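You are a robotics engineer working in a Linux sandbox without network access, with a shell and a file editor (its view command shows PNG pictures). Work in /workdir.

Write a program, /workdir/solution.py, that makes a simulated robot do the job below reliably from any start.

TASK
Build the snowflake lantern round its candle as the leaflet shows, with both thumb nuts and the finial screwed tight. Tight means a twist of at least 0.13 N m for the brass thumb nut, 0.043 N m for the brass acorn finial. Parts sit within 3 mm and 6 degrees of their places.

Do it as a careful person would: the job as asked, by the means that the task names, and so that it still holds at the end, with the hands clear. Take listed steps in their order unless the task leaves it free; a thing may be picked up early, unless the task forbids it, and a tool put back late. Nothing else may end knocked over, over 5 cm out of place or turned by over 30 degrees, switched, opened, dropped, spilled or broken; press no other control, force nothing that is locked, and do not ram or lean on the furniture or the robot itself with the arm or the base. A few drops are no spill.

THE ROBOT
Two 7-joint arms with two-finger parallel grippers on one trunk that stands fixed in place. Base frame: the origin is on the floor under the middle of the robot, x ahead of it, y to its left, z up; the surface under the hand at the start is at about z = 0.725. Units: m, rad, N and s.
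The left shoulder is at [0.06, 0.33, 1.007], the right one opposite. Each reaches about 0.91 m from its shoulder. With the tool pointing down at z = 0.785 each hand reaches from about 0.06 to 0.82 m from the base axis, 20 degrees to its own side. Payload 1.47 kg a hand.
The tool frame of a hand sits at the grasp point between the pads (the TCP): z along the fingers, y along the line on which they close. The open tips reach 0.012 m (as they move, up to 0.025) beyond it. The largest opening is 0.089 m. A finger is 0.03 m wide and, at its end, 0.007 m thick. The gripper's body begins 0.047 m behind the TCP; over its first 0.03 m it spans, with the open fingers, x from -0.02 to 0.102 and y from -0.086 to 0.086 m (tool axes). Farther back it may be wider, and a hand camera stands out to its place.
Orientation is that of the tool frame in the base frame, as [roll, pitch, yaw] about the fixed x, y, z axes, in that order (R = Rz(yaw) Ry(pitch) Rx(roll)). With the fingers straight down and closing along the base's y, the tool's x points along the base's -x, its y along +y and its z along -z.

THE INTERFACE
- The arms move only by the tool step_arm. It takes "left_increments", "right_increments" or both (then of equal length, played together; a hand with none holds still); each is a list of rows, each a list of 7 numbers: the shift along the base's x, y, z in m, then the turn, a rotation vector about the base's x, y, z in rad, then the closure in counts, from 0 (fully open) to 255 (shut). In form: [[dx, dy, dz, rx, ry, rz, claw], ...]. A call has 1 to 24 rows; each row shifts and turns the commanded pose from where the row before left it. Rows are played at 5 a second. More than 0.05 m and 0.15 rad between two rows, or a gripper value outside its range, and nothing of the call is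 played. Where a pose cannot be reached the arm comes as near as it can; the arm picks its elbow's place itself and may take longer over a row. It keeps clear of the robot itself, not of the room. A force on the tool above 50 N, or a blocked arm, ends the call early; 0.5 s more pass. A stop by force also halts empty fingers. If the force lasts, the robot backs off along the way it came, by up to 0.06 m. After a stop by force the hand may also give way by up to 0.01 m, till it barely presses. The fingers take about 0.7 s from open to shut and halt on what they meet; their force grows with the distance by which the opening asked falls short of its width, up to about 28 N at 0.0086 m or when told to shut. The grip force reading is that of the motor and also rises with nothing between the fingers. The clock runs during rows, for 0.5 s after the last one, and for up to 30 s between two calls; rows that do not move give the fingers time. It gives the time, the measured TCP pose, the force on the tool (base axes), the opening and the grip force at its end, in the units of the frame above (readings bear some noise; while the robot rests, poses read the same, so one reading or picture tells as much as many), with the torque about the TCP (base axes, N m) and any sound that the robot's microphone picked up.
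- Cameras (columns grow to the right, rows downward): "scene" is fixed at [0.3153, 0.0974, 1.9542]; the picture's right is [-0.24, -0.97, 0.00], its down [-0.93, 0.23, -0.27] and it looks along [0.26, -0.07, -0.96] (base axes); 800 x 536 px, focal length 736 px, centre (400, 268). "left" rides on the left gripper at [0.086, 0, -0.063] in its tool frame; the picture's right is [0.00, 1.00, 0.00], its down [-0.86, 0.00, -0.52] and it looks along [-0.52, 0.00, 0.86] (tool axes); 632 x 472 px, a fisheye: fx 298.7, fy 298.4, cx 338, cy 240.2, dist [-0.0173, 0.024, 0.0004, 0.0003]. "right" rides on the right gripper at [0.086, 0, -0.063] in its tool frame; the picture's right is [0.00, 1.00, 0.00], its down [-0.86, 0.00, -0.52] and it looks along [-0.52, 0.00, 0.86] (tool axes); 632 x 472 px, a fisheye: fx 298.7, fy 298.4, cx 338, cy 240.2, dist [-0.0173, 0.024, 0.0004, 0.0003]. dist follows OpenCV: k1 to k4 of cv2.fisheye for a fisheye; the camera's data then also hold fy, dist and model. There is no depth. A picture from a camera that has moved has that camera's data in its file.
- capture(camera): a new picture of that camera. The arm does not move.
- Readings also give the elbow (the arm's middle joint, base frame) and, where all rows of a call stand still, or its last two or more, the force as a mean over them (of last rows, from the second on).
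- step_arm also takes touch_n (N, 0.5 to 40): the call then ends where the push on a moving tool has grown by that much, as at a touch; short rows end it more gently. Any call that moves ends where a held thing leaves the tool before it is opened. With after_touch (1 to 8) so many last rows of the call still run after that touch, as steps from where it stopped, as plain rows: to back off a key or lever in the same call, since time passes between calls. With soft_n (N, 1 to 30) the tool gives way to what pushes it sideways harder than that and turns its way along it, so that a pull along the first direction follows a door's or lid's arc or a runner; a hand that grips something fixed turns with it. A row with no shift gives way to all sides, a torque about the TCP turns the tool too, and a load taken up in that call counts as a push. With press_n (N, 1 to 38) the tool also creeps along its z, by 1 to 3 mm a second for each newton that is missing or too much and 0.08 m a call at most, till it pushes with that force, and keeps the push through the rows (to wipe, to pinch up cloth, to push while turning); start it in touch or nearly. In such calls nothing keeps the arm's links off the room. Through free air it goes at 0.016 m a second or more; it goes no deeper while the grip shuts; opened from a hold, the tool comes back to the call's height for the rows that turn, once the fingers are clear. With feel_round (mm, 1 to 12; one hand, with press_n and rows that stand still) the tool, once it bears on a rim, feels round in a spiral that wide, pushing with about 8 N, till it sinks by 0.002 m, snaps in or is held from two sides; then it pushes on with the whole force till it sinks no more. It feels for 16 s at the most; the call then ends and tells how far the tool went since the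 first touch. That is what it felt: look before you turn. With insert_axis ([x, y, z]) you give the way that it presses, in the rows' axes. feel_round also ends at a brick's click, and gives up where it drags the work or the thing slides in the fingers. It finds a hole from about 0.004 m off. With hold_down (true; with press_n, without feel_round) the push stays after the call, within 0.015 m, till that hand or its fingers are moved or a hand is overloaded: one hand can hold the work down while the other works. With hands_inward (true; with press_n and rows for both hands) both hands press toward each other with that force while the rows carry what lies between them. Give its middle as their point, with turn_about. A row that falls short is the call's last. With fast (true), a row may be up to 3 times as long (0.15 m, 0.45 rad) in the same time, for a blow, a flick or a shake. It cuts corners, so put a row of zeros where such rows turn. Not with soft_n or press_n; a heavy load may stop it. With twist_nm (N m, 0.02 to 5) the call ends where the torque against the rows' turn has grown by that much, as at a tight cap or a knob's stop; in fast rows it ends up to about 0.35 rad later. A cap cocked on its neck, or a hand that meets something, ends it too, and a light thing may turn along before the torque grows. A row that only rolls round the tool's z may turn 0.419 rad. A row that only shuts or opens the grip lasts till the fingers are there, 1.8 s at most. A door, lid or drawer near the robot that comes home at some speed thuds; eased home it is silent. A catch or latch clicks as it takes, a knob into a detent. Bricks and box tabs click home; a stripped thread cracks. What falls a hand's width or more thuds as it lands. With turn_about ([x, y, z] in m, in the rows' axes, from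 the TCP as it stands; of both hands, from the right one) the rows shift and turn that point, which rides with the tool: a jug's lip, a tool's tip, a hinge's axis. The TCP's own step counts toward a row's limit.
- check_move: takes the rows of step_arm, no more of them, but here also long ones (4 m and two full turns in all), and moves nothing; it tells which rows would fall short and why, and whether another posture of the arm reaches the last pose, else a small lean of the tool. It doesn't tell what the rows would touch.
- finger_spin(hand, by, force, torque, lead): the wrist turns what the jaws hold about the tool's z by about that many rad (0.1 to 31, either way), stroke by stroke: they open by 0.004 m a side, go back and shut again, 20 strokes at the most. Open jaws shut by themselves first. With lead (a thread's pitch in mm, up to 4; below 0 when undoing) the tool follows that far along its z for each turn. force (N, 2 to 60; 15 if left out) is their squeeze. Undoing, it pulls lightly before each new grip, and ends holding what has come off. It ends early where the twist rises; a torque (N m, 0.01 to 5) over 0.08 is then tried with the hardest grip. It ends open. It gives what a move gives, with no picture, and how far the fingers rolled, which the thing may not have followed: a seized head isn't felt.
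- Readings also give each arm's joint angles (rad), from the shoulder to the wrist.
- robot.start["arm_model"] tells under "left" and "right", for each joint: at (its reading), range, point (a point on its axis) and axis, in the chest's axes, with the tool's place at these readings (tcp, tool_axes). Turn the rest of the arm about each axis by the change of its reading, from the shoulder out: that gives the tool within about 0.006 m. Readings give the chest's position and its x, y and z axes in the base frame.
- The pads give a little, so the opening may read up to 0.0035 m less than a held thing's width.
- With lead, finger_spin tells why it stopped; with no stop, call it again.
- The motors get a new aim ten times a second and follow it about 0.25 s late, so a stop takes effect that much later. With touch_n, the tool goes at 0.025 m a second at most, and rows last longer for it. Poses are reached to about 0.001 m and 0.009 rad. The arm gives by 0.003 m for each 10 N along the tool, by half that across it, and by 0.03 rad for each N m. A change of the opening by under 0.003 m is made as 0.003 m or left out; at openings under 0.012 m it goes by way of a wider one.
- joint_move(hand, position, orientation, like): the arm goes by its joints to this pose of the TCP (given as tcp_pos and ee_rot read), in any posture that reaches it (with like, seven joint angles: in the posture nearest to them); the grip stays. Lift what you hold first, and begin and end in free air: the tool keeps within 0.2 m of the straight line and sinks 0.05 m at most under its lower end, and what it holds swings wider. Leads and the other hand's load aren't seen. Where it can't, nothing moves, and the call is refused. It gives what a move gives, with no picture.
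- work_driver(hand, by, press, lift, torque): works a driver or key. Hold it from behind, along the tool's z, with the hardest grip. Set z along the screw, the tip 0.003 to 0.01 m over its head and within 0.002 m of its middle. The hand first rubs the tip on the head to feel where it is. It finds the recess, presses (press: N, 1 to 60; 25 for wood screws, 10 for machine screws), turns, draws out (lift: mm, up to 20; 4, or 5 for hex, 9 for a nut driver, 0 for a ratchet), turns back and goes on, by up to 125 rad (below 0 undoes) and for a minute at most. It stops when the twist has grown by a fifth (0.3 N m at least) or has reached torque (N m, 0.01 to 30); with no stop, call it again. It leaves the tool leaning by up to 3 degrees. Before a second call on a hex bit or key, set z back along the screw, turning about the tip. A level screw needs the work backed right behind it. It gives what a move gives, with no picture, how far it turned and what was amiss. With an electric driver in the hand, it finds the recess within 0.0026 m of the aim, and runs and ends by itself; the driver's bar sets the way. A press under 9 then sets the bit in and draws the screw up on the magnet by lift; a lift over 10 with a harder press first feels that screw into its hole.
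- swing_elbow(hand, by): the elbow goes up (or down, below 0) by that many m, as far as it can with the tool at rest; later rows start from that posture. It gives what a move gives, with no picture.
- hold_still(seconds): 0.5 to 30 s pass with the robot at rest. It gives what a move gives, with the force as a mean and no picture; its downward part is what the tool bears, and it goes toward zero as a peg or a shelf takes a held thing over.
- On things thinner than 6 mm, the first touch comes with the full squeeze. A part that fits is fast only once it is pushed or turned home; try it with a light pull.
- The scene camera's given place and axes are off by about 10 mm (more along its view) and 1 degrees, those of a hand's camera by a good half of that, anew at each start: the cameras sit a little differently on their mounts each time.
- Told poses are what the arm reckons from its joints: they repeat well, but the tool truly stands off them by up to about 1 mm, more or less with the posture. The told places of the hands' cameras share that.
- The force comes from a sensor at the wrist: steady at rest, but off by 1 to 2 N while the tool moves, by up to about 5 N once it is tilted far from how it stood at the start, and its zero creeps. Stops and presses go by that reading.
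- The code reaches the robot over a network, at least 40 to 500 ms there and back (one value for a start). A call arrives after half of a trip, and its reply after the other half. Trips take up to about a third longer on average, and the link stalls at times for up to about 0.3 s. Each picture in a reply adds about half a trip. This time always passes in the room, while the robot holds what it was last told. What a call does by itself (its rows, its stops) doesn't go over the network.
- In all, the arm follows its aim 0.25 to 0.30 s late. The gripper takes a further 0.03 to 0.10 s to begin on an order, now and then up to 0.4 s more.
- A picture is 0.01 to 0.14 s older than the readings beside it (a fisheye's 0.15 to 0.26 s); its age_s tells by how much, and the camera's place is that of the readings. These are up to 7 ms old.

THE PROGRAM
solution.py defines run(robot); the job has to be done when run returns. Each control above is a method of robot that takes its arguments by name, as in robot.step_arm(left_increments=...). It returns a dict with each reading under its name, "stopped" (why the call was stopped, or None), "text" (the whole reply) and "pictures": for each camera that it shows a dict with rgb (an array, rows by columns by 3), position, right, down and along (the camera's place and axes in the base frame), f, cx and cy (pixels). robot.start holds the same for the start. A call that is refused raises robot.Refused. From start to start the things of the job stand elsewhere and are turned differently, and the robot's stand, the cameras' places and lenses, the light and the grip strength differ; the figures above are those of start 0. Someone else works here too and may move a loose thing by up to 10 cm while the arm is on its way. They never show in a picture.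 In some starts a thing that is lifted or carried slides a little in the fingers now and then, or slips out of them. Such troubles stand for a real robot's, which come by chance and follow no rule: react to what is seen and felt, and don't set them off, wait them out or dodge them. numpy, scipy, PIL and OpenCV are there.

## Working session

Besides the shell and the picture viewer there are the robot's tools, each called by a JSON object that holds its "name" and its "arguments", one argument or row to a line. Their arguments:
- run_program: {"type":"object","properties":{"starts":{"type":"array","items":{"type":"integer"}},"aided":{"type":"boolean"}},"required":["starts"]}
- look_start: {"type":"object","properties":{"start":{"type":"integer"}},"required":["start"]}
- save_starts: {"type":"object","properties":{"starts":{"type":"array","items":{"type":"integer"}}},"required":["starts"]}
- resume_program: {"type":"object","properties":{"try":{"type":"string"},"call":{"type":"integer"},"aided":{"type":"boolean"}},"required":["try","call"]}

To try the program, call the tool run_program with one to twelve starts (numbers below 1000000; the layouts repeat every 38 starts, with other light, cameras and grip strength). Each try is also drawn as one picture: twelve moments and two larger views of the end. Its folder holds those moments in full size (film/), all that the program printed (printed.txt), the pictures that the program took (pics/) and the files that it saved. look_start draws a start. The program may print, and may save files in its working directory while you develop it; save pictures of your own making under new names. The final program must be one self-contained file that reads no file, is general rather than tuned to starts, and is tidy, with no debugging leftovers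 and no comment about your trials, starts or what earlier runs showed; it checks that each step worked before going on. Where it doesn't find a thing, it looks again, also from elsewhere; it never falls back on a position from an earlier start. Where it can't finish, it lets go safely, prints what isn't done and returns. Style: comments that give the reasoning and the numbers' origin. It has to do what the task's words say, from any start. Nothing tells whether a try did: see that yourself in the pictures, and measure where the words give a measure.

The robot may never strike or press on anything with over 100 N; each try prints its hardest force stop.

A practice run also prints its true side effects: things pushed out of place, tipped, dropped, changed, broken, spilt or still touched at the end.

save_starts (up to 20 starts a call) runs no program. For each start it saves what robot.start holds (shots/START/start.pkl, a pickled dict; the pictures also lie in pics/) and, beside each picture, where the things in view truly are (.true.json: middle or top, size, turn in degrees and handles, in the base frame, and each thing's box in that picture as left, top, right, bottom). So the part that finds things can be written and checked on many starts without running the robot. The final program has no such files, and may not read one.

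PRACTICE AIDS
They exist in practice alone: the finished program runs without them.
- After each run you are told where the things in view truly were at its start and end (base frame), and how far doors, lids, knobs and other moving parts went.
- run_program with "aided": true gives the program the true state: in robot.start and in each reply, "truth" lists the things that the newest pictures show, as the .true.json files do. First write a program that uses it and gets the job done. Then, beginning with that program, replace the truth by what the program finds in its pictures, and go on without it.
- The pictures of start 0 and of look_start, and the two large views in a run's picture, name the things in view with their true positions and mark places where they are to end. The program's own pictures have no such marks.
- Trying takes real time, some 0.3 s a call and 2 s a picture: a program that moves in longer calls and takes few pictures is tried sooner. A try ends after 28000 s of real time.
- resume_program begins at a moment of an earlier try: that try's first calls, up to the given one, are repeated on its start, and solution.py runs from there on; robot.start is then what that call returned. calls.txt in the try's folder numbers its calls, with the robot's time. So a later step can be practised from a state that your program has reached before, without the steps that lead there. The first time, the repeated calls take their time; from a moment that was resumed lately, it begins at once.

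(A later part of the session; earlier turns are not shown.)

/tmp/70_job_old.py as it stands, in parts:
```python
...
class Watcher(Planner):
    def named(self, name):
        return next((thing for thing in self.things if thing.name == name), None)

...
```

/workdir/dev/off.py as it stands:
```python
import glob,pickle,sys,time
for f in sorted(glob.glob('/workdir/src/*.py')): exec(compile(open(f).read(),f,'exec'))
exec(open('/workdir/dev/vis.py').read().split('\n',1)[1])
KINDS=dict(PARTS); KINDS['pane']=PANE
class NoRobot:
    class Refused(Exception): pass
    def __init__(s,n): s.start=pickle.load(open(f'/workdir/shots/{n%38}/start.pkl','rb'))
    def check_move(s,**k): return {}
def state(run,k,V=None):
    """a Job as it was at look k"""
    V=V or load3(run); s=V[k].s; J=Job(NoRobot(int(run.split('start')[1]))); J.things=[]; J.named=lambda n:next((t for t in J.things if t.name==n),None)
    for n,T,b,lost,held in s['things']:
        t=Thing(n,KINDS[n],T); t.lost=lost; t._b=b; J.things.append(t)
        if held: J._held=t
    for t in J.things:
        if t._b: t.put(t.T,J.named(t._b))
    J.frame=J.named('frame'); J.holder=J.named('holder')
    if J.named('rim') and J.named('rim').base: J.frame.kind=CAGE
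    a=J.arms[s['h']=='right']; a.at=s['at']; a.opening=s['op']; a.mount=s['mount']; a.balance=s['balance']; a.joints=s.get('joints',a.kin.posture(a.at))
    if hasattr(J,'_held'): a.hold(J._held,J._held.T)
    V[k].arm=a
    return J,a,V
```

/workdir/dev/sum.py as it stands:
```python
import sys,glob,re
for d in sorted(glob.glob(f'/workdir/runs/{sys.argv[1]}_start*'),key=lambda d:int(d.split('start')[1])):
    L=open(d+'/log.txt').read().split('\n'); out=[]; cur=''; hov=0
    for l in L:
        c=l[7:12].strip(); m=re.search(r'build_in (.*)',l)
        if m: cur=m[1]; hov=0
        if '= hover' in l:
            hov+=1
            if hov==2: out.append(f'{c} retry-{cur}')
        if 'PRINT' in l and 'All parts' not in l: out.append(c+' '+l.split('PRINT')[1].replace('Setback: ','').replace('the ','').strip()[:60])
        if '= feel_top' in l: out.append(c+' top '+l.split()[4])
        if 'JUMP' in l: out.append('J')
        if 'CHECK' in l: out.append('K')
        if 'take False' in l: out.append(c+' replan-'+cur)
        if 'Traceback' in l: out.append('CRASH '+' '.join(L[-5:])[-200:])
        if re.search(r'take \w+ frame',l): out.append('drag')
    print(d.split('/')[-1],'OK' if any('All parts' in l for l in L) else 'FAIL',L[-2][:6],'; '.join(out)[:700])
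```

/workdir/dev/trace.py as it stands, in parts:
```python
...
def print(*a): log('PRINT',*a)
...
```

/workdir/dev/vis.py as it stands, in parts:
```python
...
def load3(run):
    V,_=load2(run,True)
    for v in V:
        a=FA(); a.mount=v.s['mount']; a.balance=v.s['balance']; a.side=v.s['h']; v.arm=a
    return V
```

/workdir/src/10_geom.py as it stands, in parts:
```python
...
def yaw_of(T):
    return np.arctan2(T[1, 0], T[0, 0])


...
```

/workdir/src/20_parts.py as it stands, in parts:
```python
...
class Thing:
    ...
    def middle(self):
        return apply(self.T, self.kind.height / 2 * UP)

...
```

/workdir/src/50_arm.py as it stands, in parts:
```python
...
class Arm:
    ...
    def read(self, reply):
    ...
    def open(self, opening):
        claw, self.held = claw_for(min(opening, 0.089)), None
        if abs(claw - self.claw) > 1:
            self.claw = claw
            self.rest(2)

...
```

{"name": "run_program", "arguments": {
  "starts": [1,3,8,12,13,14,15,16,17,18,19,20],
  "aided": true
}}

```text
start 1: the program ran to its end; ended at 1212 s after 721 calls; force stops 0; side effects: none; picture: runs/027_start1/film.png
truly, at the start (base frame, m): red lantern frame middle [0.569, -0.036, 0.81], turned -88.0 degrees; cream church candle middle [0.674, -0.177, 0.772], turned -38.0 degrees; snowflake pane middle [0.432, 0.197, 0.793], turned -119.0 degrees; snowflake pane middle [0.474, 0.174, 0.793], turned -119.0 degrees; snowflake pane middle [0.512, 0.154, 0.793], turned -119.0 degrees; snowflake pane middle [0.554, 0.131, 0.793], turned -119.0 degrees; red top rim middle [0.577, -0.384, 0.731], turned -47.0 degrees; green lantern roof middle [0.603, 0.356, 0.761], turned 100.0 degrees; brass thumb nut middle [0.684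, -0.019, 0.732], turned -160.0 degrees; brass thumb nut middle [0.528, -0.215, 0.732], turned 164.0 degrees; brass acorn finial middle [0.742, 0.265, 0.737], turned -176.0 degrees; pane holder middle [0.493, 0.164, 0.739], turned -119.0 degrees
truly, at the end (base frame, m): red lantern frame middle [0.484, -0.061, 0.81], turned -89.0 degrees; cream church candle middle [0.483, -0.061, 0.785], turned 40.0 degrees; snowflake pane middle [0.427, -0.062, 0.807], turned 91.0 degrees; snowflake pane middle [0.485, -0.117, 0.807], turned -179.0 degrees; snowflake pane middle [0.482, -0.005, 0.807], turned -178.0 degrees; snowflake pane middle [0.54, -0.059, 0.807], turned -89.0 degrees; red top rim middle [0.612, -0.385, 0.731], turned -16.0 degrees; green lantern roof middle [0.603, 0.356, 0.761], turned 100.0 degrees; brass thumb nut middle [0.684, -0.019, 0.732], turned -160.0 degrees; brass thumb nut middle [0.528, -0.215, 0.732], turned 164.0 degrees; brass acorn finial middle [0.742, 0.265, 0.737], turned -176.0 degrees

start 3: the program ran to its end; ended at 987 s after 428 calls; force stops 0; side effects: none; picture: runs/027_start3/film.png
truly, at the start (base frame, m): red lantern frame middle [0.523, 0.13, 0.81], turned -102.0 degrees; cream church candle middle [0.58, -0.011, 0.772], turned -1.0 degrees; snowflake pane middle [0.593, 0.332, 0.793], turned -90.0 degrees; snowflake pane middle [0.641, 0.332, 0.793], turned -90.0 degrees; snowflake pane middle [0.685, 0.332, 0.793], turned -90.0 degrees; snowflake pane middle [0.733, 0.332, 0.793], turned -90.0 degrees; red top rim middle [0.747, -0.23, 0.731], turned 45.0 degrees; green lantern roof middle [0.424, 0.494, 0.761], turned 77.0 degrees; brass thumb nut middle [0.476, -0.015, 0.732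], turned 119.0 degrees; brass thumb nut middle [0.381, -0.1, 0.732], turned -92.0 degrees; brass acorn finial middle [0.706, 0.15, 0.737], turned -180.0 degrees; pane holder middle [0.663, 0.332, 0.739], turned -90.0 degrees
truly, at the end (base frame, m): red lantern frame middle [0.522, 0.13, 0.81], turned -103.0 degrees; cream church candle middle [0.522, 0.13, 0.785], turned 106.0 degrees; snowflake pane middle [0.511, 0.076, 0.807], turned -13.0 degrees; red top rim middle [0.522, 0.13, 0.877], turned 78.0 degrees; green lantern roof middle [0.522, 0.13, 0.911], turned -13.0 degrees; brass thumb nut middle [0.565, 0.063, 0.89], turned 96.0 degrees; brass thumb nut middle [0.48, 0.197, 0.89], turned 37.0 degrees; brass acorn finial middle [0.763, 0.069, 0.737], turned 91.0 degrees

start 8: the program ran to its end; ended at 562 s after 303 calls; force stops 0; side effects: none; picture: runs/027_start8/film.png
truly, at the start (base frame, m): red lantern frame middle [0.611, 0.05, 0.81], turned -167.0 degrees; cream church candle middle [0.459, -0.251, 0.772], turned 168.0 degrees; snowflake pane middle [0.588, 0.275, 0.793], turned -95.0 degrees; snowflake pane middle [0.635, 0.271, 0.793], turned -95.0 degrees; snowflake pane middle [0.679, 0.267, 0.793], turned -95.0 degrees; snowflake pane middle [0.727, 0.263, 0.793], turned -95.0 degrees; red top rim middle [0.655, -0.356, 0.731], turned -46.0 degrees; green lantern roof middle [0.548, 0.444, 0.761], turned -55.0 degrees; brass thumb nut middle [0.438, -0.122, 0.732], turned -157.0 degrees; brass thumb nut middle [0.688, -0.209, 0.732], turned -33.0 degrees; brass acorn finial middle [0.817, 0.338, 0.737], turned -99.0 degrees
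truly, at the end (base frame, m): red lantern frame middle [0.611, 0.049, 0.81], turned -167.0 degrees; cream church candle middle [0.611, 0.05, 0.785], turned -124.0 degrees; snowflake pane middle [0.666, 0.061, 0.807], turned 103.0 degrees; snowflake pane middle [0.623, -0.006, 0.807], turned 13.0 degrees; snowflake pane middle [0.557, 0.036, 0.807], turned -77.0 degrees; snowflake pane middle [0.598, 0.104, 0.807], turned 13.0 degrees; red top rim middle [0.61, 0.049, 0.877], turned -167.0 degrees; green lantern roof middle [0.548, 0.444, 0.761], turned -55.0 degrees; brass thumb nut middle [0.438, -0.122, 0.732], turned -157.0 degrees; brass thumb nut middle [0.568, -0.018, 0.893], turned -102.0 degrees; brass acorn finial middle [0.817, 0.338, 0.737], turned -99.0 degrees; snowflake lantern leaflet middle [0.884, 0.057, 0.858], turned -90.0 degrees; pane holder middle [0.657, 0.269, 0.739], turned -95.0 degrees

start 12: the program ran to its end; ended at 781 s after 306 calls; force stops 0; side effects: none; picture: runs/027_start12/film.png
truly, at the start (base frame, m): red lantern frame middle [0.566, -0.135, 0.81], turned 70.0 degrees; cream church candle middle [0.614, 0.023, 0.772], turned 4.0 degrees; snowflake pane middle [0.568, 0.131, 0.793], turned -90.0 degrees; snowflake pane middle [0.616, 0.131, 0.793], turned -90.0 degrees; snowflake pane middle [0.659, 0.131, 0.793], turned -90.0 degrees; snowflake pane middle [0.707, 0.13, 0.793], turned -90.0 degrees; red top rim middle [0.51, -0.413, 0.731], turned -163.0 degrees; green lantern roof middle [0.597, 0.28, 0.761], turned 173.0 degrees; brass thumb nut middle [0.632, -0.333, 0.732], turned 98.0 degrees; brass thumb nut middle [0.845, -0.348, 0.732], turned -126.0 degrees; brass acorn finial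 middle [0.4, 0.136, 0.737], turned -12.0 degrees; pane holder middle [0.637, 0.131, 0.739], turned -90.0 degrees
truly, at the end (base frame, m): red lantern frame middle [0.566, -0.136, 0.81], turned 70.0 degrees; cream church candle middle [0.566, -0.137, 0.785], turned -19.0 degrees; snowflake pane middle [0.547, -0.19, 0.807], turned 160.0 degrees; snowflake pane middle [0.618, -0.156, 0.807], turned 70.0 degrees; snowflake pane middle [0.585, -0.084, 0.807], turned 160.0 degrees; snowflake pane middle [0.513, -0.117, 0.807], turned -110.0 degrees; red top rim middle [0.567, -0.137, 0.877], turned -110.0 degrees; green lantern roof middle [0.597, 0.28, 0.761], turned 173.0 degrees; brass thumb nut middle [0.599, -0.208, 0.89], turned 161.0 degrees; brass thumb nut middle [0.845, -0.348, 0.732], turned -126.0 degrees; brass acorn finial middle [0.4, 0.136, 0.737], turned -12.0 degrees

start 13: the program ran to its end; ended at 805 s after 379 calls; force stops 0; side effects: none; picture: runs/027_start13/film.png
truly, at the start (base frame, m): red lantern frame middle [0.6, 0.052, 0.81], turned -83.0 degrees; cream church candle middle [0.7, -0.148, 0.772], turned -176.0 degrees; snowflake pane middle [0.573, 0.259, 0.793], turned -105.0 degrees; snowflake pane middle [0.62, 0.247, 0.793], turned -105.0 degrees; snowflake pane middle [0.662, 0.235, 0.793], turned -105.0 degrees; snowflake pane middle [0.708, 0.223, 0.793], turned -105.0 degrees; red top rim middle [0.693, -0.33, 0.731], turned 33.0 degrees; green lantern roof middle [0.837, 0.348, 0.761], turned 90.0 degrees; brass thumb nut middle [0.704, -0.076, 0.732], turned -151.0 degrees; brass thumb nut middle [0.744, -0.034, 0.732], turned -5.0 degrees; brass acorn finial middle [0.715, 0.387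, 0.737], turned 42.0 degrees; pane holder middle [0.641, 0.241, 0.739], turned -105.0 degrees
truly, at the end (base frame, m): red lantern frame middle [0.599, 0.053, 0.81], turned -82.0 degrees; cream church candle middle [0.598, 0.053, 0.785], turned -90.0 degrees; snowflake pane middle [0.654, 0.061, 0.807], turned -82.0 degrees; snowflake pane middle [0.607, -0.003, 0.807], turned -172.0 degrees; snowflake pane middle [0.543, 0.046, 0.807], turned -82.0 degrees; snowflake pane middle [0.591, 0.108, 0.807], turned 7.0 degrees; red top rim middle [0.599, 0.053, 0.877], turned 97.0 degrees; green lantern roof middle [0.837, 0.348, 0.761], turned 90.0 degrees; brass thumb nut middle [0.536, 0.101, 0.89], turned -101.0 degrees; brass thumb nut middle [0.764, -0.046, 0.736], turned 91.0 degrees; brass acorn finial middle [0.715, 0.387, 0.737], turned 42.0 degrees

start 14: the program ran to its end; ended at 907 s after 410 calls; force stops 0; side effects: none; picture: runs/027_start14/film.png
truly, at the start (base frame, m): red lantern frame middle [0.496, 0.005, 0.81], turned -169.0 degrees; cream church candle middle [0.736, 0.039, 0.772], turned -29.0 degrees; snowflake pane middle [0.572, 0.227, 0.793], turned -91.0 degrees; snowflake pane middle [0.62, 0.226, 0.793], turned -91.0 degrees; snowflake pane middle [0.663, 0.225, 0.793], turned -91.0 degrees; snowflake pane middle [0.711, 0.223, 0.793], turned -91.0 degrees; red top rim middle [0.563, -0.313, 0.731], turned -155.0 degrees; green lantern roof middle [0.434, 0.374, 0.761], turned 146.0 degrees; brass thumb nut middle [0.657, -0.183, 0.732], turned 55.0 degrees; brass thumb nut middle [0.636, 0.112, 0.732], turned 3.0 degrees; brass acorn finial middle [0.571, 0.341, 0.737], turned 130.0 degrees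; pane holder middle [0.642, 0.225, 0.739], turned -91.0 degrees
truly, at the end (base frame, m): red lantern frame middle [0.497, 0.007, 0.81], turned -170.0 degrees; cream church candle middle [0.496, 0.007, 0.785], turned -166.0 degrees; snowflake pane middle [0.487, 0.062, 0.807], turned 10.0 degrees; snowflake pane middle [0.442, -0.002, 0.807], turned -80.0 degrees; snowflake pane middle [0.553, 0.017, 0.807], turned -80.0 degrees; snowflake pane middle [0.506, -0.049, 0.807], turned 10.0 degrees; red top rim middle [0.496, 0.006, 0.877], turned -170.0 degrees; green lantern roof middle [0.434, 0.374, 0.761], turned 146.0 degrees; brass thumb nut middle [0.543, 0.071, 0.89], turned 75.0 degrees; brass thumb nut middle [0.451, -0.058, 0.893], turned -130.0 degrees; brass acorn finial middle [0.571, 0.341, 0.737], turned 130.0 degrees; pane holder middle [0.641, 0.225, 0.739], turned -91.0 degrees

start 15: the program ran to its end; ended at 762 s after 381 calls; force stops 0; side effects: none; picture: runs/027_start15/film.png
truly, at the start (base frame, m): red lantern frame middle [0.561, -0.144, 0.81], turned -102.0 degrees; cream church candle middle [0.419, -0.29, 0.772], turned -32.0 degrees; snowflake pane middle [0.529, 0.049, 0.793], turned -95.0 degrees; snowflake pane middle [0.577, 0.046, 0.793], turned -95.0 degrees; snowflake pane middle [0.621, 0.042, 0.793], turned -95.0 degrees; snowflake pane middle [0.669, 0.039, 0.793], turned -95.0 degrees; red top rim middle [0.545, -0.447, 0.731], turned -92.0 degrees; green lantern roof middle [0.83, 0.162, 0.761], turned -128.0 degrees; brass thumb nut middle [0.705, -0.249, 0.732], turned -104.0 degrees; brass thumb nut middle [0.521, -0.292, 0.732], turned -38.0 degrees; brass acorn finial middle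 [0.583, 0.247, 0.737], turned 84.0 degrees; pane holder middle [0.599, 0.044, 0.739], turned -95.0 degrees
truly, at the end (base frame, m): red lantern frame middle [0.561, -0.145, 0.81], turned -102.0 degrees; cream church candle middle [0.561, -0.146, 0.785], turned 4.0 degrees; snowflake pane middle [0.549, -0.2, 0.807], turned 168.0 degrees; snowflake pane middle [0.573, -0.091, 0.807], turned 168.0 degrees; snowflake pane middle [0.615, -0.157, 0.807], turned -102.0 degrees; snowflake pane middle [0.507, -0.134, 0.807], turned -102.0 degrees; red top rim middle [0.562, -0.146, 0.877], turned -102.0 degrees; green lantern roof middle [0.83, 0.162, 0.761], turned -128.0 degrees; brass thumb nut middle [0.745, -0.271, 0.732], turned -136.0 degrees; brass thumb nut middle [0.604, -0.212, 0.89], turned 88.0 degrees; brass acorn finial middle [0.583, 0.247, 0.737], turned 84.0 degrees

start 16: the program ran to its end; ended at 1243 s after 498 calls; force stops 0; side effects: none; picture: runs/027_start16/film.png
truly, at the start (base frame, m): red lantern frame middle [0.62, -0.006, 0.81], turned -98.0 degrees; cream church candle middle [0.764, -0.187, 0.772], turned 49.0 degrees; snowflake pane middle [0.565, 0.2, 0.793], turned -99.0 degrees; snowflake pane middle [0.613, 0.192, 0.793], turned -99.0 degrees; snowflake pane middle [0.656, 0.186, 0.793], turned -99.0 degrees; snowflake pane middle [0.703, 0.178, 0.793], turned -99.0 degrees; red top rim middle [0.596, -0.322, 0.731], turned -19.0 degrees; green lantern roof middle [0.639, 0.355, 0.761], turned 172.0 degrees; brass thumb nut middle [0.403, -0.027, 0.732], turned -107.0 degrees; brass thumb nut middle [0.646, -0.189, 0.732], turned 21.0 degrees; brass acorn finial middle [0.765, 0.021,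 0.737], turned -139.0 degrees
truly, at the end (base frame, m): red lantern frame middle [0.536, 0.02, 0.81], turned -97.0 degrees; snowflake pane middle [0.48, 0.027, 0.807], turned 83.0 degrees; red top rim middle [0.535, 0.021, 0.877], turned 83.0 degrees; green lantern roof middle [0.534, 0.021, 0.911], turned -7.0 degrees; brass thumb nut middle [0.584, -0.042, 0.89], turned -142.0 degrees; brass thumb nut middle [0.487, 0.083, 0.89], turned 22.0 degrees; brass acorn finial middle [0.534, 0.021, 0.955], turned 62.0 degrees

start 17: the program ran to its end; ended at 1361 s after 610 calls; force stops 0; side effects: none; picture: runs/027_start17/film.png
truly, at the start (base frame, m): red lantern frame middle [0.463, -0.015, 0.81], turned -13.0 degrees; cream church candle middle [0.642, -0.09, 0.772], turned -106.0 degrees; snowflake pane middle [0.499, 0.266, 0.793], turned -112.0 degrees; snowflake pane middle [0.544, 0.248, 0.793], turned -112.0 degrees; snowflake pane middle [0.584, 0.231, 0.793], turned -112.0 degrees; snowflake pane middle [0.629, 0.213, 0.793], turned -112.0 degrees; red top rim middle [0.761, -0.271, 0.731], turned 90.0 degrees; green lantern roof middle [0.538, 0.481, 0.761], turned -117.0 degrees; brass thumb nut middle [0.547, -0.243, 0.732], turned -54.0 degrees; brass thumb nut middle [0.722, 0.112, 0.732], turned -116.0 degrees; brass acorn finial middle [0.611, 0.035, 0.737], turned 12.0 degrees; pane holder middle [0.564, 0.24, 0.739], turned -112.0 degrees
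truly, at the end (base frame, m): red lantern frame middle [0.461, -0.016, 0.81], turned -15.0 degrees; cream church candle middle [0.461, -0.017, 0.785], turned 126.0 degrees; snowflake pane middle [0.408, -0.001, 0.807], turned 75.0 degrees; snowflake pane middle [0.476, 0.038, 0.807], turned 165.0 degrees; snowflake pane middle [0.446, -0.07, 0.807], turned 165.0 degrees; snowflake pane middle [0.516, -0.03, 0.807], turned -105.0 degrees; red top rim middle [0.462, -0.016, 0.877], turned 165.0 degrees; green lantern roof middle [0.461, -0.016, 0.911], turned 165.0 degrees; brass thumb nut middle [0.393, -0.056, 0.89], turned -113.0 degrees; brass thumb nut middle [0.53, 0.024, 0.89], turned -123.0 degrees; brass acorn finial middle [0.461, -0.016, 0.955], turned 159.0 degrees; pane holder middle [0.564, 0.24, 0.739], turned -112.0 degrees; snowflake lantern leaflet middle [0.86, 0.138, 0.858], turned -93.0 degrees

start 18: the program ran to its end; ended at 1132 s after 424 calls; force stops 0; side effects: none; picture: runs/027_start18/film.png
truly, at the start (base frame, m): red lantern frame middle [0.64, 0.004, 0.81], turned 82.0 degrees; cream church candle middle [0.51, -0.036, 0.772], turned 91.0 degrees; snowflake pane middle [0.488, 0.217, 0.793], turned -64.0 degrees; snowflake pane middle [0.531, 0.238, 0.793], turned -64.0 degrees; snowflake pane middle [0.571, 0.257, 0.793], turned -64.0 degrees; snowflake pane middle [0.614, 0.278, 0.793], turned -64.0 degrees; red top rim middle [0.574, -0.228, 0.731], turned -135.0 degrees; green lantern roof middle [0.811, 0.389, 0.761], turned -54.0 degrees; brass thumb nut middle [0.353, 0.017, 0.732], turned 82.0 degrees; brass thumb nut middle [0.712, -0.144, 0.732], turned 132.0 degrees; brass acorn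 finial middle [0.603, 0.421, 0.737], turned 71.0 degrees; pane holder middle [0.551, 0.248, 0.739], turned -64.0 degrees
truly, at the end (base frame, m): red lantern frame middle [0.639, 0.005, 0.81], turned 83.0 degrees; snowflake pane middle [0.584, 0.013, 0.807], turned 82.0 degrees; red top rim middle [0.639, 0.005, 0.877], turned 83.0 degrees; green lantern roof middle [0.639, 0.005, 0.911], turned 84.0 degrees; brass thumb nut middle [0.688, -0.058, 0.89], turned 52.0 degrees; brass thumb nut middle [0.591, 0.068, 0.89], turned -108.0 degrees; brass acorn finial middle [0.639, 0.005, 0.955], turned 69.0 degrees

start 19: the program ran to its end; ended at 954 s after 473 calls; force stops 0; side effects: none; picture: runs/027_start19/film.png
truly, at the start (base frame, m): red lantern frame middle [0.568, -0.046, 0.81], turned -61.0 degrees; cream church candle middle [0.72, -0.07, 0.772], turned -29.0 degrees; snowflake pane middle [0.568, 0.158, 0.793], turned -94.0 degrees; snowflake pane middle [0.616, 0.154, 0.793], turned -94.0 degrees; snowflake pane middle [0.66, 0.151, 0.793], turned -94.0 degrees; snowflake pane middle [0.707, 0.147, 0.793], turned -94.0 degrees; red top rim middle [0.641, -0.25, 0.731], turned -1.0 degrees; green lantern roof middle [0.727, 0.39, 0.761], turned -93.0 degrees; brass thumb nut middle [0.38, -0.344, 0.732], turned -73.0 degrees; brass thumb nut middle [0.432, -0.211, 0.732], turned -60.0 degrees; brass acorn finial middle [0.511, 0.389, 0.737], turned 136.0 degrees; pane holder middle [0.638, 0.153, 0.739], turned -94.0 degrees
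truly, at the end (base frame, m): red lantern frame middle [0.568, -0.046, 0.81], turned -61.0 degrees; cream church candle middle [0.568, -0.047, 0.785], turned 135.0 degrees; snowflake pane middle [0.596, -0.095, 0.807], turned -151.0 degrees; snowflake pane middle [0.617, -0.018, 0.807], turned 119.0 degrees; snowflake pane middle [0.541, 0.002, 0.807], turned -151.0 degrees; snowflake pane middle [0.519, -0.073, 0.807], turned 119.0 degrees; red top rim middle [0.568, -0.046, 0.877], turned 119.0 degrees; green lantern roof middle [0.727, 0.39, 0.761], turned -93.0 degrees; brass thumb nut middle [0.38, -0.344, 0.732], turned -73.0 degrees; brass thumb nut middle [0.443, -0.21, 0.736], turned -88.0 degrees; brass acorn finial middle [0.511, 0.389, 0.737], turned 136.0 degrees

start 20: the program ran to its end; ended at 920 s after 374 calls; force stops 0; side effects: none; picture: runs/027_start20/film.png
truly, at the start (base frame, m): red lantern frame middle [0.453, -0.111, 0.81], turned -93.0 degrees; cream church candle middle [0.588, -0.155, 0.772], turned 151.0 degrees; snowflake pane middle [0.468, 0.204, 0.793], turned -120.0 degrees; snowflake pane middle [0.509, 0.18, 0.793], turned -120.0 degrees; snowflake pane middle [0.547, 0.158, 0.793], turned -120.0 degrees; snowflake pane middle [0.589, 0.134, 0.793], turned -120.0 degrees; red top rim middle [0.723, -0.357, 0.731], turned -111.0 degrees; green lantern roof middle [0.74, 0.294, 0.761], turned -6.0 degrees; brass thumb nut middle [0.62, -0.026, 0.732], turned -24.0 degrees; brass thumb nut middle [0.417, -0.283, 0.732], turned -176.0 degrees; brass acorn finial middle [0.509, 0.325, 0.737], turned 10.0 degrees; pane holder middle [0.528, 0.169, 0.739], turned -120.0 degrees; snowflake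 lantern leaflet middle [0.82, -0.024, 0.858], turned -82.0 degrees
truly, at the end (base frame, m): red lantern frame middle [0.452, -0.11, 0.81], turned -95.0 degrees; snowflake pane middle [0.396, -0.106, 0.807], turned -94.0 degrees; snowflake pane middle [0.449, -0.167, 0.807], turned 175.0 degrees; red top rim middle [0.452, -0.11, 0.877], turned 85.0 degrees; green lantern roof middle [0.453, -0.111, 0.911], turned -95.0 degrees; brass thumb nut middle [0.504, -0.17, 0.89], turned -93.0 degrees; brass thumb nut middle [0.401, -0.05, 0.89], turned -95.0 degrees; brass acorn finial middle [0.509, 0.325, 0.737], turned 10.0 degrees
```

```bash
cd /workdir; python dev/sum.py 027
```

```text
027_start1 FAIL 1212.1 drag; c136 top -0.0004; c242 rim slipped out of fingers; c319 frame has not been found; c401 frame has not been found; c480 frame has not been found; J; c560 frame has not been found; c638 frame has not been found; J; c719 frame has not been found; c721 Not built in: rim, nut, other nut, roof, finial
027_start3 FAIL  986.8 c133 retry-pane; c188 retry-pane; c397 finial is not where it was; c426 no way to bring finial to its place; c426 no way to bring finial to its place; c426 no way to bring finial to its place; c426 no way to bring finial to its place; c426 no way to bring finial to its place; c426 no way to bring finial to its place; c428 Not built in: finial
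027_start8 FAIL  562.0 c133 top -0.0004; c221 retry-pane; c237 top -0.0003; c302 a move is out of reach of right arm; c303 no free way for right arm; c303 no free way for right arm; c303 no free way for right arm; c303 no free way for right arm; c303 no free way for right arm; c303 no free way for right arm; c303 Not built in: other nut, roof, finial
027_start12 FAIL  780.8 c167 retry-pane; c304 no way to bring other nut to its place; c304 no way to bring other nut to its place; c304 no way to bring other nut to its place; c304 no way to bring other nut to its place; c304 no way to bring other nut to its place; c304 no way to bring other nut to its place; c304 no way to bring other nut to its place; c306 Not built in: other nut, roof, finial
027_start13 FAIL  804.5 c73 replan-candle; c76 replan-candle; c188 retry-pane; c266 other nut slipped out of fingers; c341 other nut slipped out of fingers; c377 replan-other nut; c377 no way to bring other nut to its place; c377 no way to bring other nut to its place; c377 no way to bring other nut to its place; c377 no way to bring other nut to its place; c377 no way to bring other nut to its place; c377 no way to bring other nut to its place; c379 Not built in: other nut, roof, finial
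027_start14 FAIL  906.6 c96 replan-candle; c185 retry-pane; c252 top -0.0007; c268 rim slipped out of fingers; c400 a move is out of reach of left arm; c402 no free way for left arm; c403 no free way for left arm; c404 no free way for left arm; c405 no free way for left arm; c406 no free way for left arm; c407 no free way for left arm; c410 Not built in: roof, finial
027_start15 FAIL  762.2 c70 replan-candle; c74 replan-candle; c104 replan-candle; c134 retry-candle; c263 top -0.0001; c308 nut slipped out of fingers; c379 no way to bring other nut to its place; c379 no way to bring other nut to its place; c379 no way to bring other nut to its place; c379 no way to bring other nut to its place; c379 no way to bring other nut to its place; c379 no way to bring other nut to its place; c379 no way to bring other nut to its place; c381 Not built in: other nut, roof, finial
027_start16 OK 1242.9 drag; c114 replan-candle; c169 retry-pane; c208 retry-pane; c358 replan-other nut
027_start17 OK 1360.7 c97 retry-candle; c165 retry-pane; c203 retry-pane; c264 rim slipped out of fingers; c309 no free way for left arm; c339 rim slipped out of fingers; c404 retry-rim; c580 replan-finial; c607 a move is out of reach of left arm
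027_start18 OK 1132.0 J; c162 retry-pane; c392 replan-finial
027_start19 FAIL  954.2 c124 replan-candle; c180 top -0.0006; c207 retry-pane; c241 retry-pane; c310 top -0.0000; c384 other nut is not where it was; c434 other nut slipped out of fingers; c470 replan-other nut; c470 no way to bring other nut to its place; c470 no way to bring other nut to its place; c470 no way to bring other nut to its place; c470 no way to bring other nut to its place; c470 no way to bring other nut to its place; c473 Not built in: nut, other nut, roof, finial
027_start20 FAIL  919.8 c161 retry-pane; c235 retry-pane; c366 retry-roof; c371 no free way for left arm; c371 no free way for left arm; c371 no free way for left arm; c371 no free way for left arm; c371 no free way for left arm; c371 no free way for left arm; c371 no free way for left arm; c374 Not built in: finial
```

```bash
cd /workdir; cat > dev/t19.py <<'EOF'
exec(open('/workdir/dev/off.py').read())
for run,name in(('027_start12','other nut'),('027_start15','other nut'),('027_start13','other nut'),('027_start19','other nut'),('027_start3','finial')):
    V=load3(run); J,a,V=state(run,len(V)-1,V); t=J.named(name)
    print(run,[(x.name,x.middle[:2].round(3).tolist(),bool(x.lies),round(np.degrees(yaw_of(x.T)))) for x in J.things if not x.base and x.name in('leaflet','nut','other nut','finial')])
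EOF
python dev/t19.py; for s in 12 15 13 19 3; do echo == $s; grep -v -E 'swing_elbow|park |  look|recover' runs/027_start$s/log.txt | grep -B5 -m1 'no way to' | grep -E 'nut|finial' | cut -c1-170; done; grep -h -E -A3 'take right candle' runs/027_start15/log.txt | grep 'see' | cut -c1-150;  grep -v -E 'swing_elbow|park |  look|recover' runs/027_start12/log.txt | grep -B5 -A4 'c167' | cut -c1-190
```

```text
027_start12 [('leaflet', [0.878, -0.098], False, 0), ('finial', [0.397, 0.137], True, 168), ('nut', [0.597, -0.207], False, 85), ('other nut', [0.845, -0.35], False, 0)]
027_start15 [('leaflet', [0.86, -0.266], False, -8), ('finial', [0.584, 0.246], True, -94), ('nut', [0.604, -0.211], False, 147), ('other nut', [0.745, -0.271], False, 0)]
027_start13 [('leaflet', [0.926, -0.002], False, 0), ('finial', [0.714, 0.387], True, -139), ('other nut', [0.765, -0.046], False, 0)]
027_start19 [('leaflet', [0.878, -0.05], False, 0), ('finial', [0.511, 0.388], True, -44), ('nut', [0.379, -0.344], False, 0), ('other nut', [0.443, -0.209], False, 0)]
027_start3 [('leaflet', [0.878, 0.154], False, 0), ('finial', [0.705, 0.15], True, 0)]
== 12
 627.3 c294   screw right nut <0.5976 -0.2076 0.8830 y69.2 t0.0>
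 775.7 c304  build_in other nut
 775.7 c304  PRINT Setback: no way to bring the other nut to its place
== 15
 596.1 c367   screw right nut <0.6038 -0.2116 0.8830 y77.6 t0.0>
 755.7 c379  build_in other nut
 755.7 c379  PRINT Setback: no way to bring the other nut to its place
== 13
 745.3 c369   = enter True other nut <0.7654 -0.0457 0.7250 y0.0 t0.0> ttilt 90 err [1.4, 0.3, -3.9] yaw -1.0 
 745.3 c369  build_in other nut
 745.3 c369   take right other nut <0.7665 -0.0443 0.7558 y52.0 t17.2>
 769.2 c377    = see 0.0206 other nut <0.7563 -0.0459 0.7353 y2.3 t90.0> ttilt 90 err [-0.6, 0.4, -0.7] yaw 1.3 
 769.2 c377  PRINT Setback: no way to bring the other nut to its place
== 19
 885.7 c462   = enter True other nut <0.4433 -0.2095 0.7250 y0.0 t0.0> ttilt 90 err [0.3, 0.5, -3.9] yaw -2.0 
 885.7 c462  build_in other nut
 885.7 c462   take left other nut <0.4433 -0.2095 0.7534 y-144.6 t0.0>
 913.7 c470    = see 0.0210 other nut <0.4369 -0.2099 0.7353 y1.5 t90.0> ttilt 90 err [1.0, 0.3, -0.7] yaw -0.5 
 913.7 c470  PRINT Setback: no way to bring the other nut to its place
== 3
 973.8 c426   = enter True finial <0.7777 0.0578 0.7348 y148.7 t85.3> ttilt 85 err [-1.6, -1.3, -0.6] yaw -32.3 
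 973.8 c426  build_in finial
 973.8 c426  PRINT Setback: no way to bring the finial to its place
 174.1 c107    = see 0.0002 candle <0.3469 -0.0601 0.7250 y0.0 t0.0> ttilt 0 err [0.9, -0.1, -0.5] yaw 0.0 
 337.9 c153   set_in left <0.5851 -0.0835 0.7450 y-20.4 t0.0> 0.1500 0.0010
 346.1 c158    = hover True <0.5831 -0.0830 1.0213 y-20.4 t11.2> 
 354.9 c160     STOP in row 10 (left hand): the force on the tool changed by as muc [0.5837, -0.0827, 0.9903] [-0.3, 0.2, -0.7] [0.03, 0.08, 0.0] {}
 354.9 c160    = lower True (0.0340)<0.5837 -0.0827 0.9903 y-20.4 t11.1>[-0.3  0.2 -0.7] foot 0.8692 
 357.5 c162    = see_in_hand None grasp [-21.5, 0.0, 119.2] tilt 0.1  ttilt 0 err [-0.5, -1.2, -0.1] yaw -0.5 
 365.4 c167    = hover True <0.5839 -0.0835 1.0206 y-20.5 t11.2> 
 374.2 c169     STOP in row 10 (left hand): the force on the tool changed by as muc [0.5837, -0.0832, 0.991] [-0.4, 0.1, 0.0] [0.03, 0.07, 0.0] {}
 374.2 c169    = lower True (0.0340)<0.5837 -0.0832 0.9910 y-20.5 t11.1>[-0.4  0.1  0. ] foot 0.8699 
 376.8 c171    = see_in_hand None grasp [-21.5, 0.0, 119.2] tilt 0.4  ttilt 0 err [-0.8, -0.7, 0.0] yaw -0.4 
 384.7 c176    = hover True <0.5822 -0.0821 1.0214 y-20.4 t11.0> 
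```

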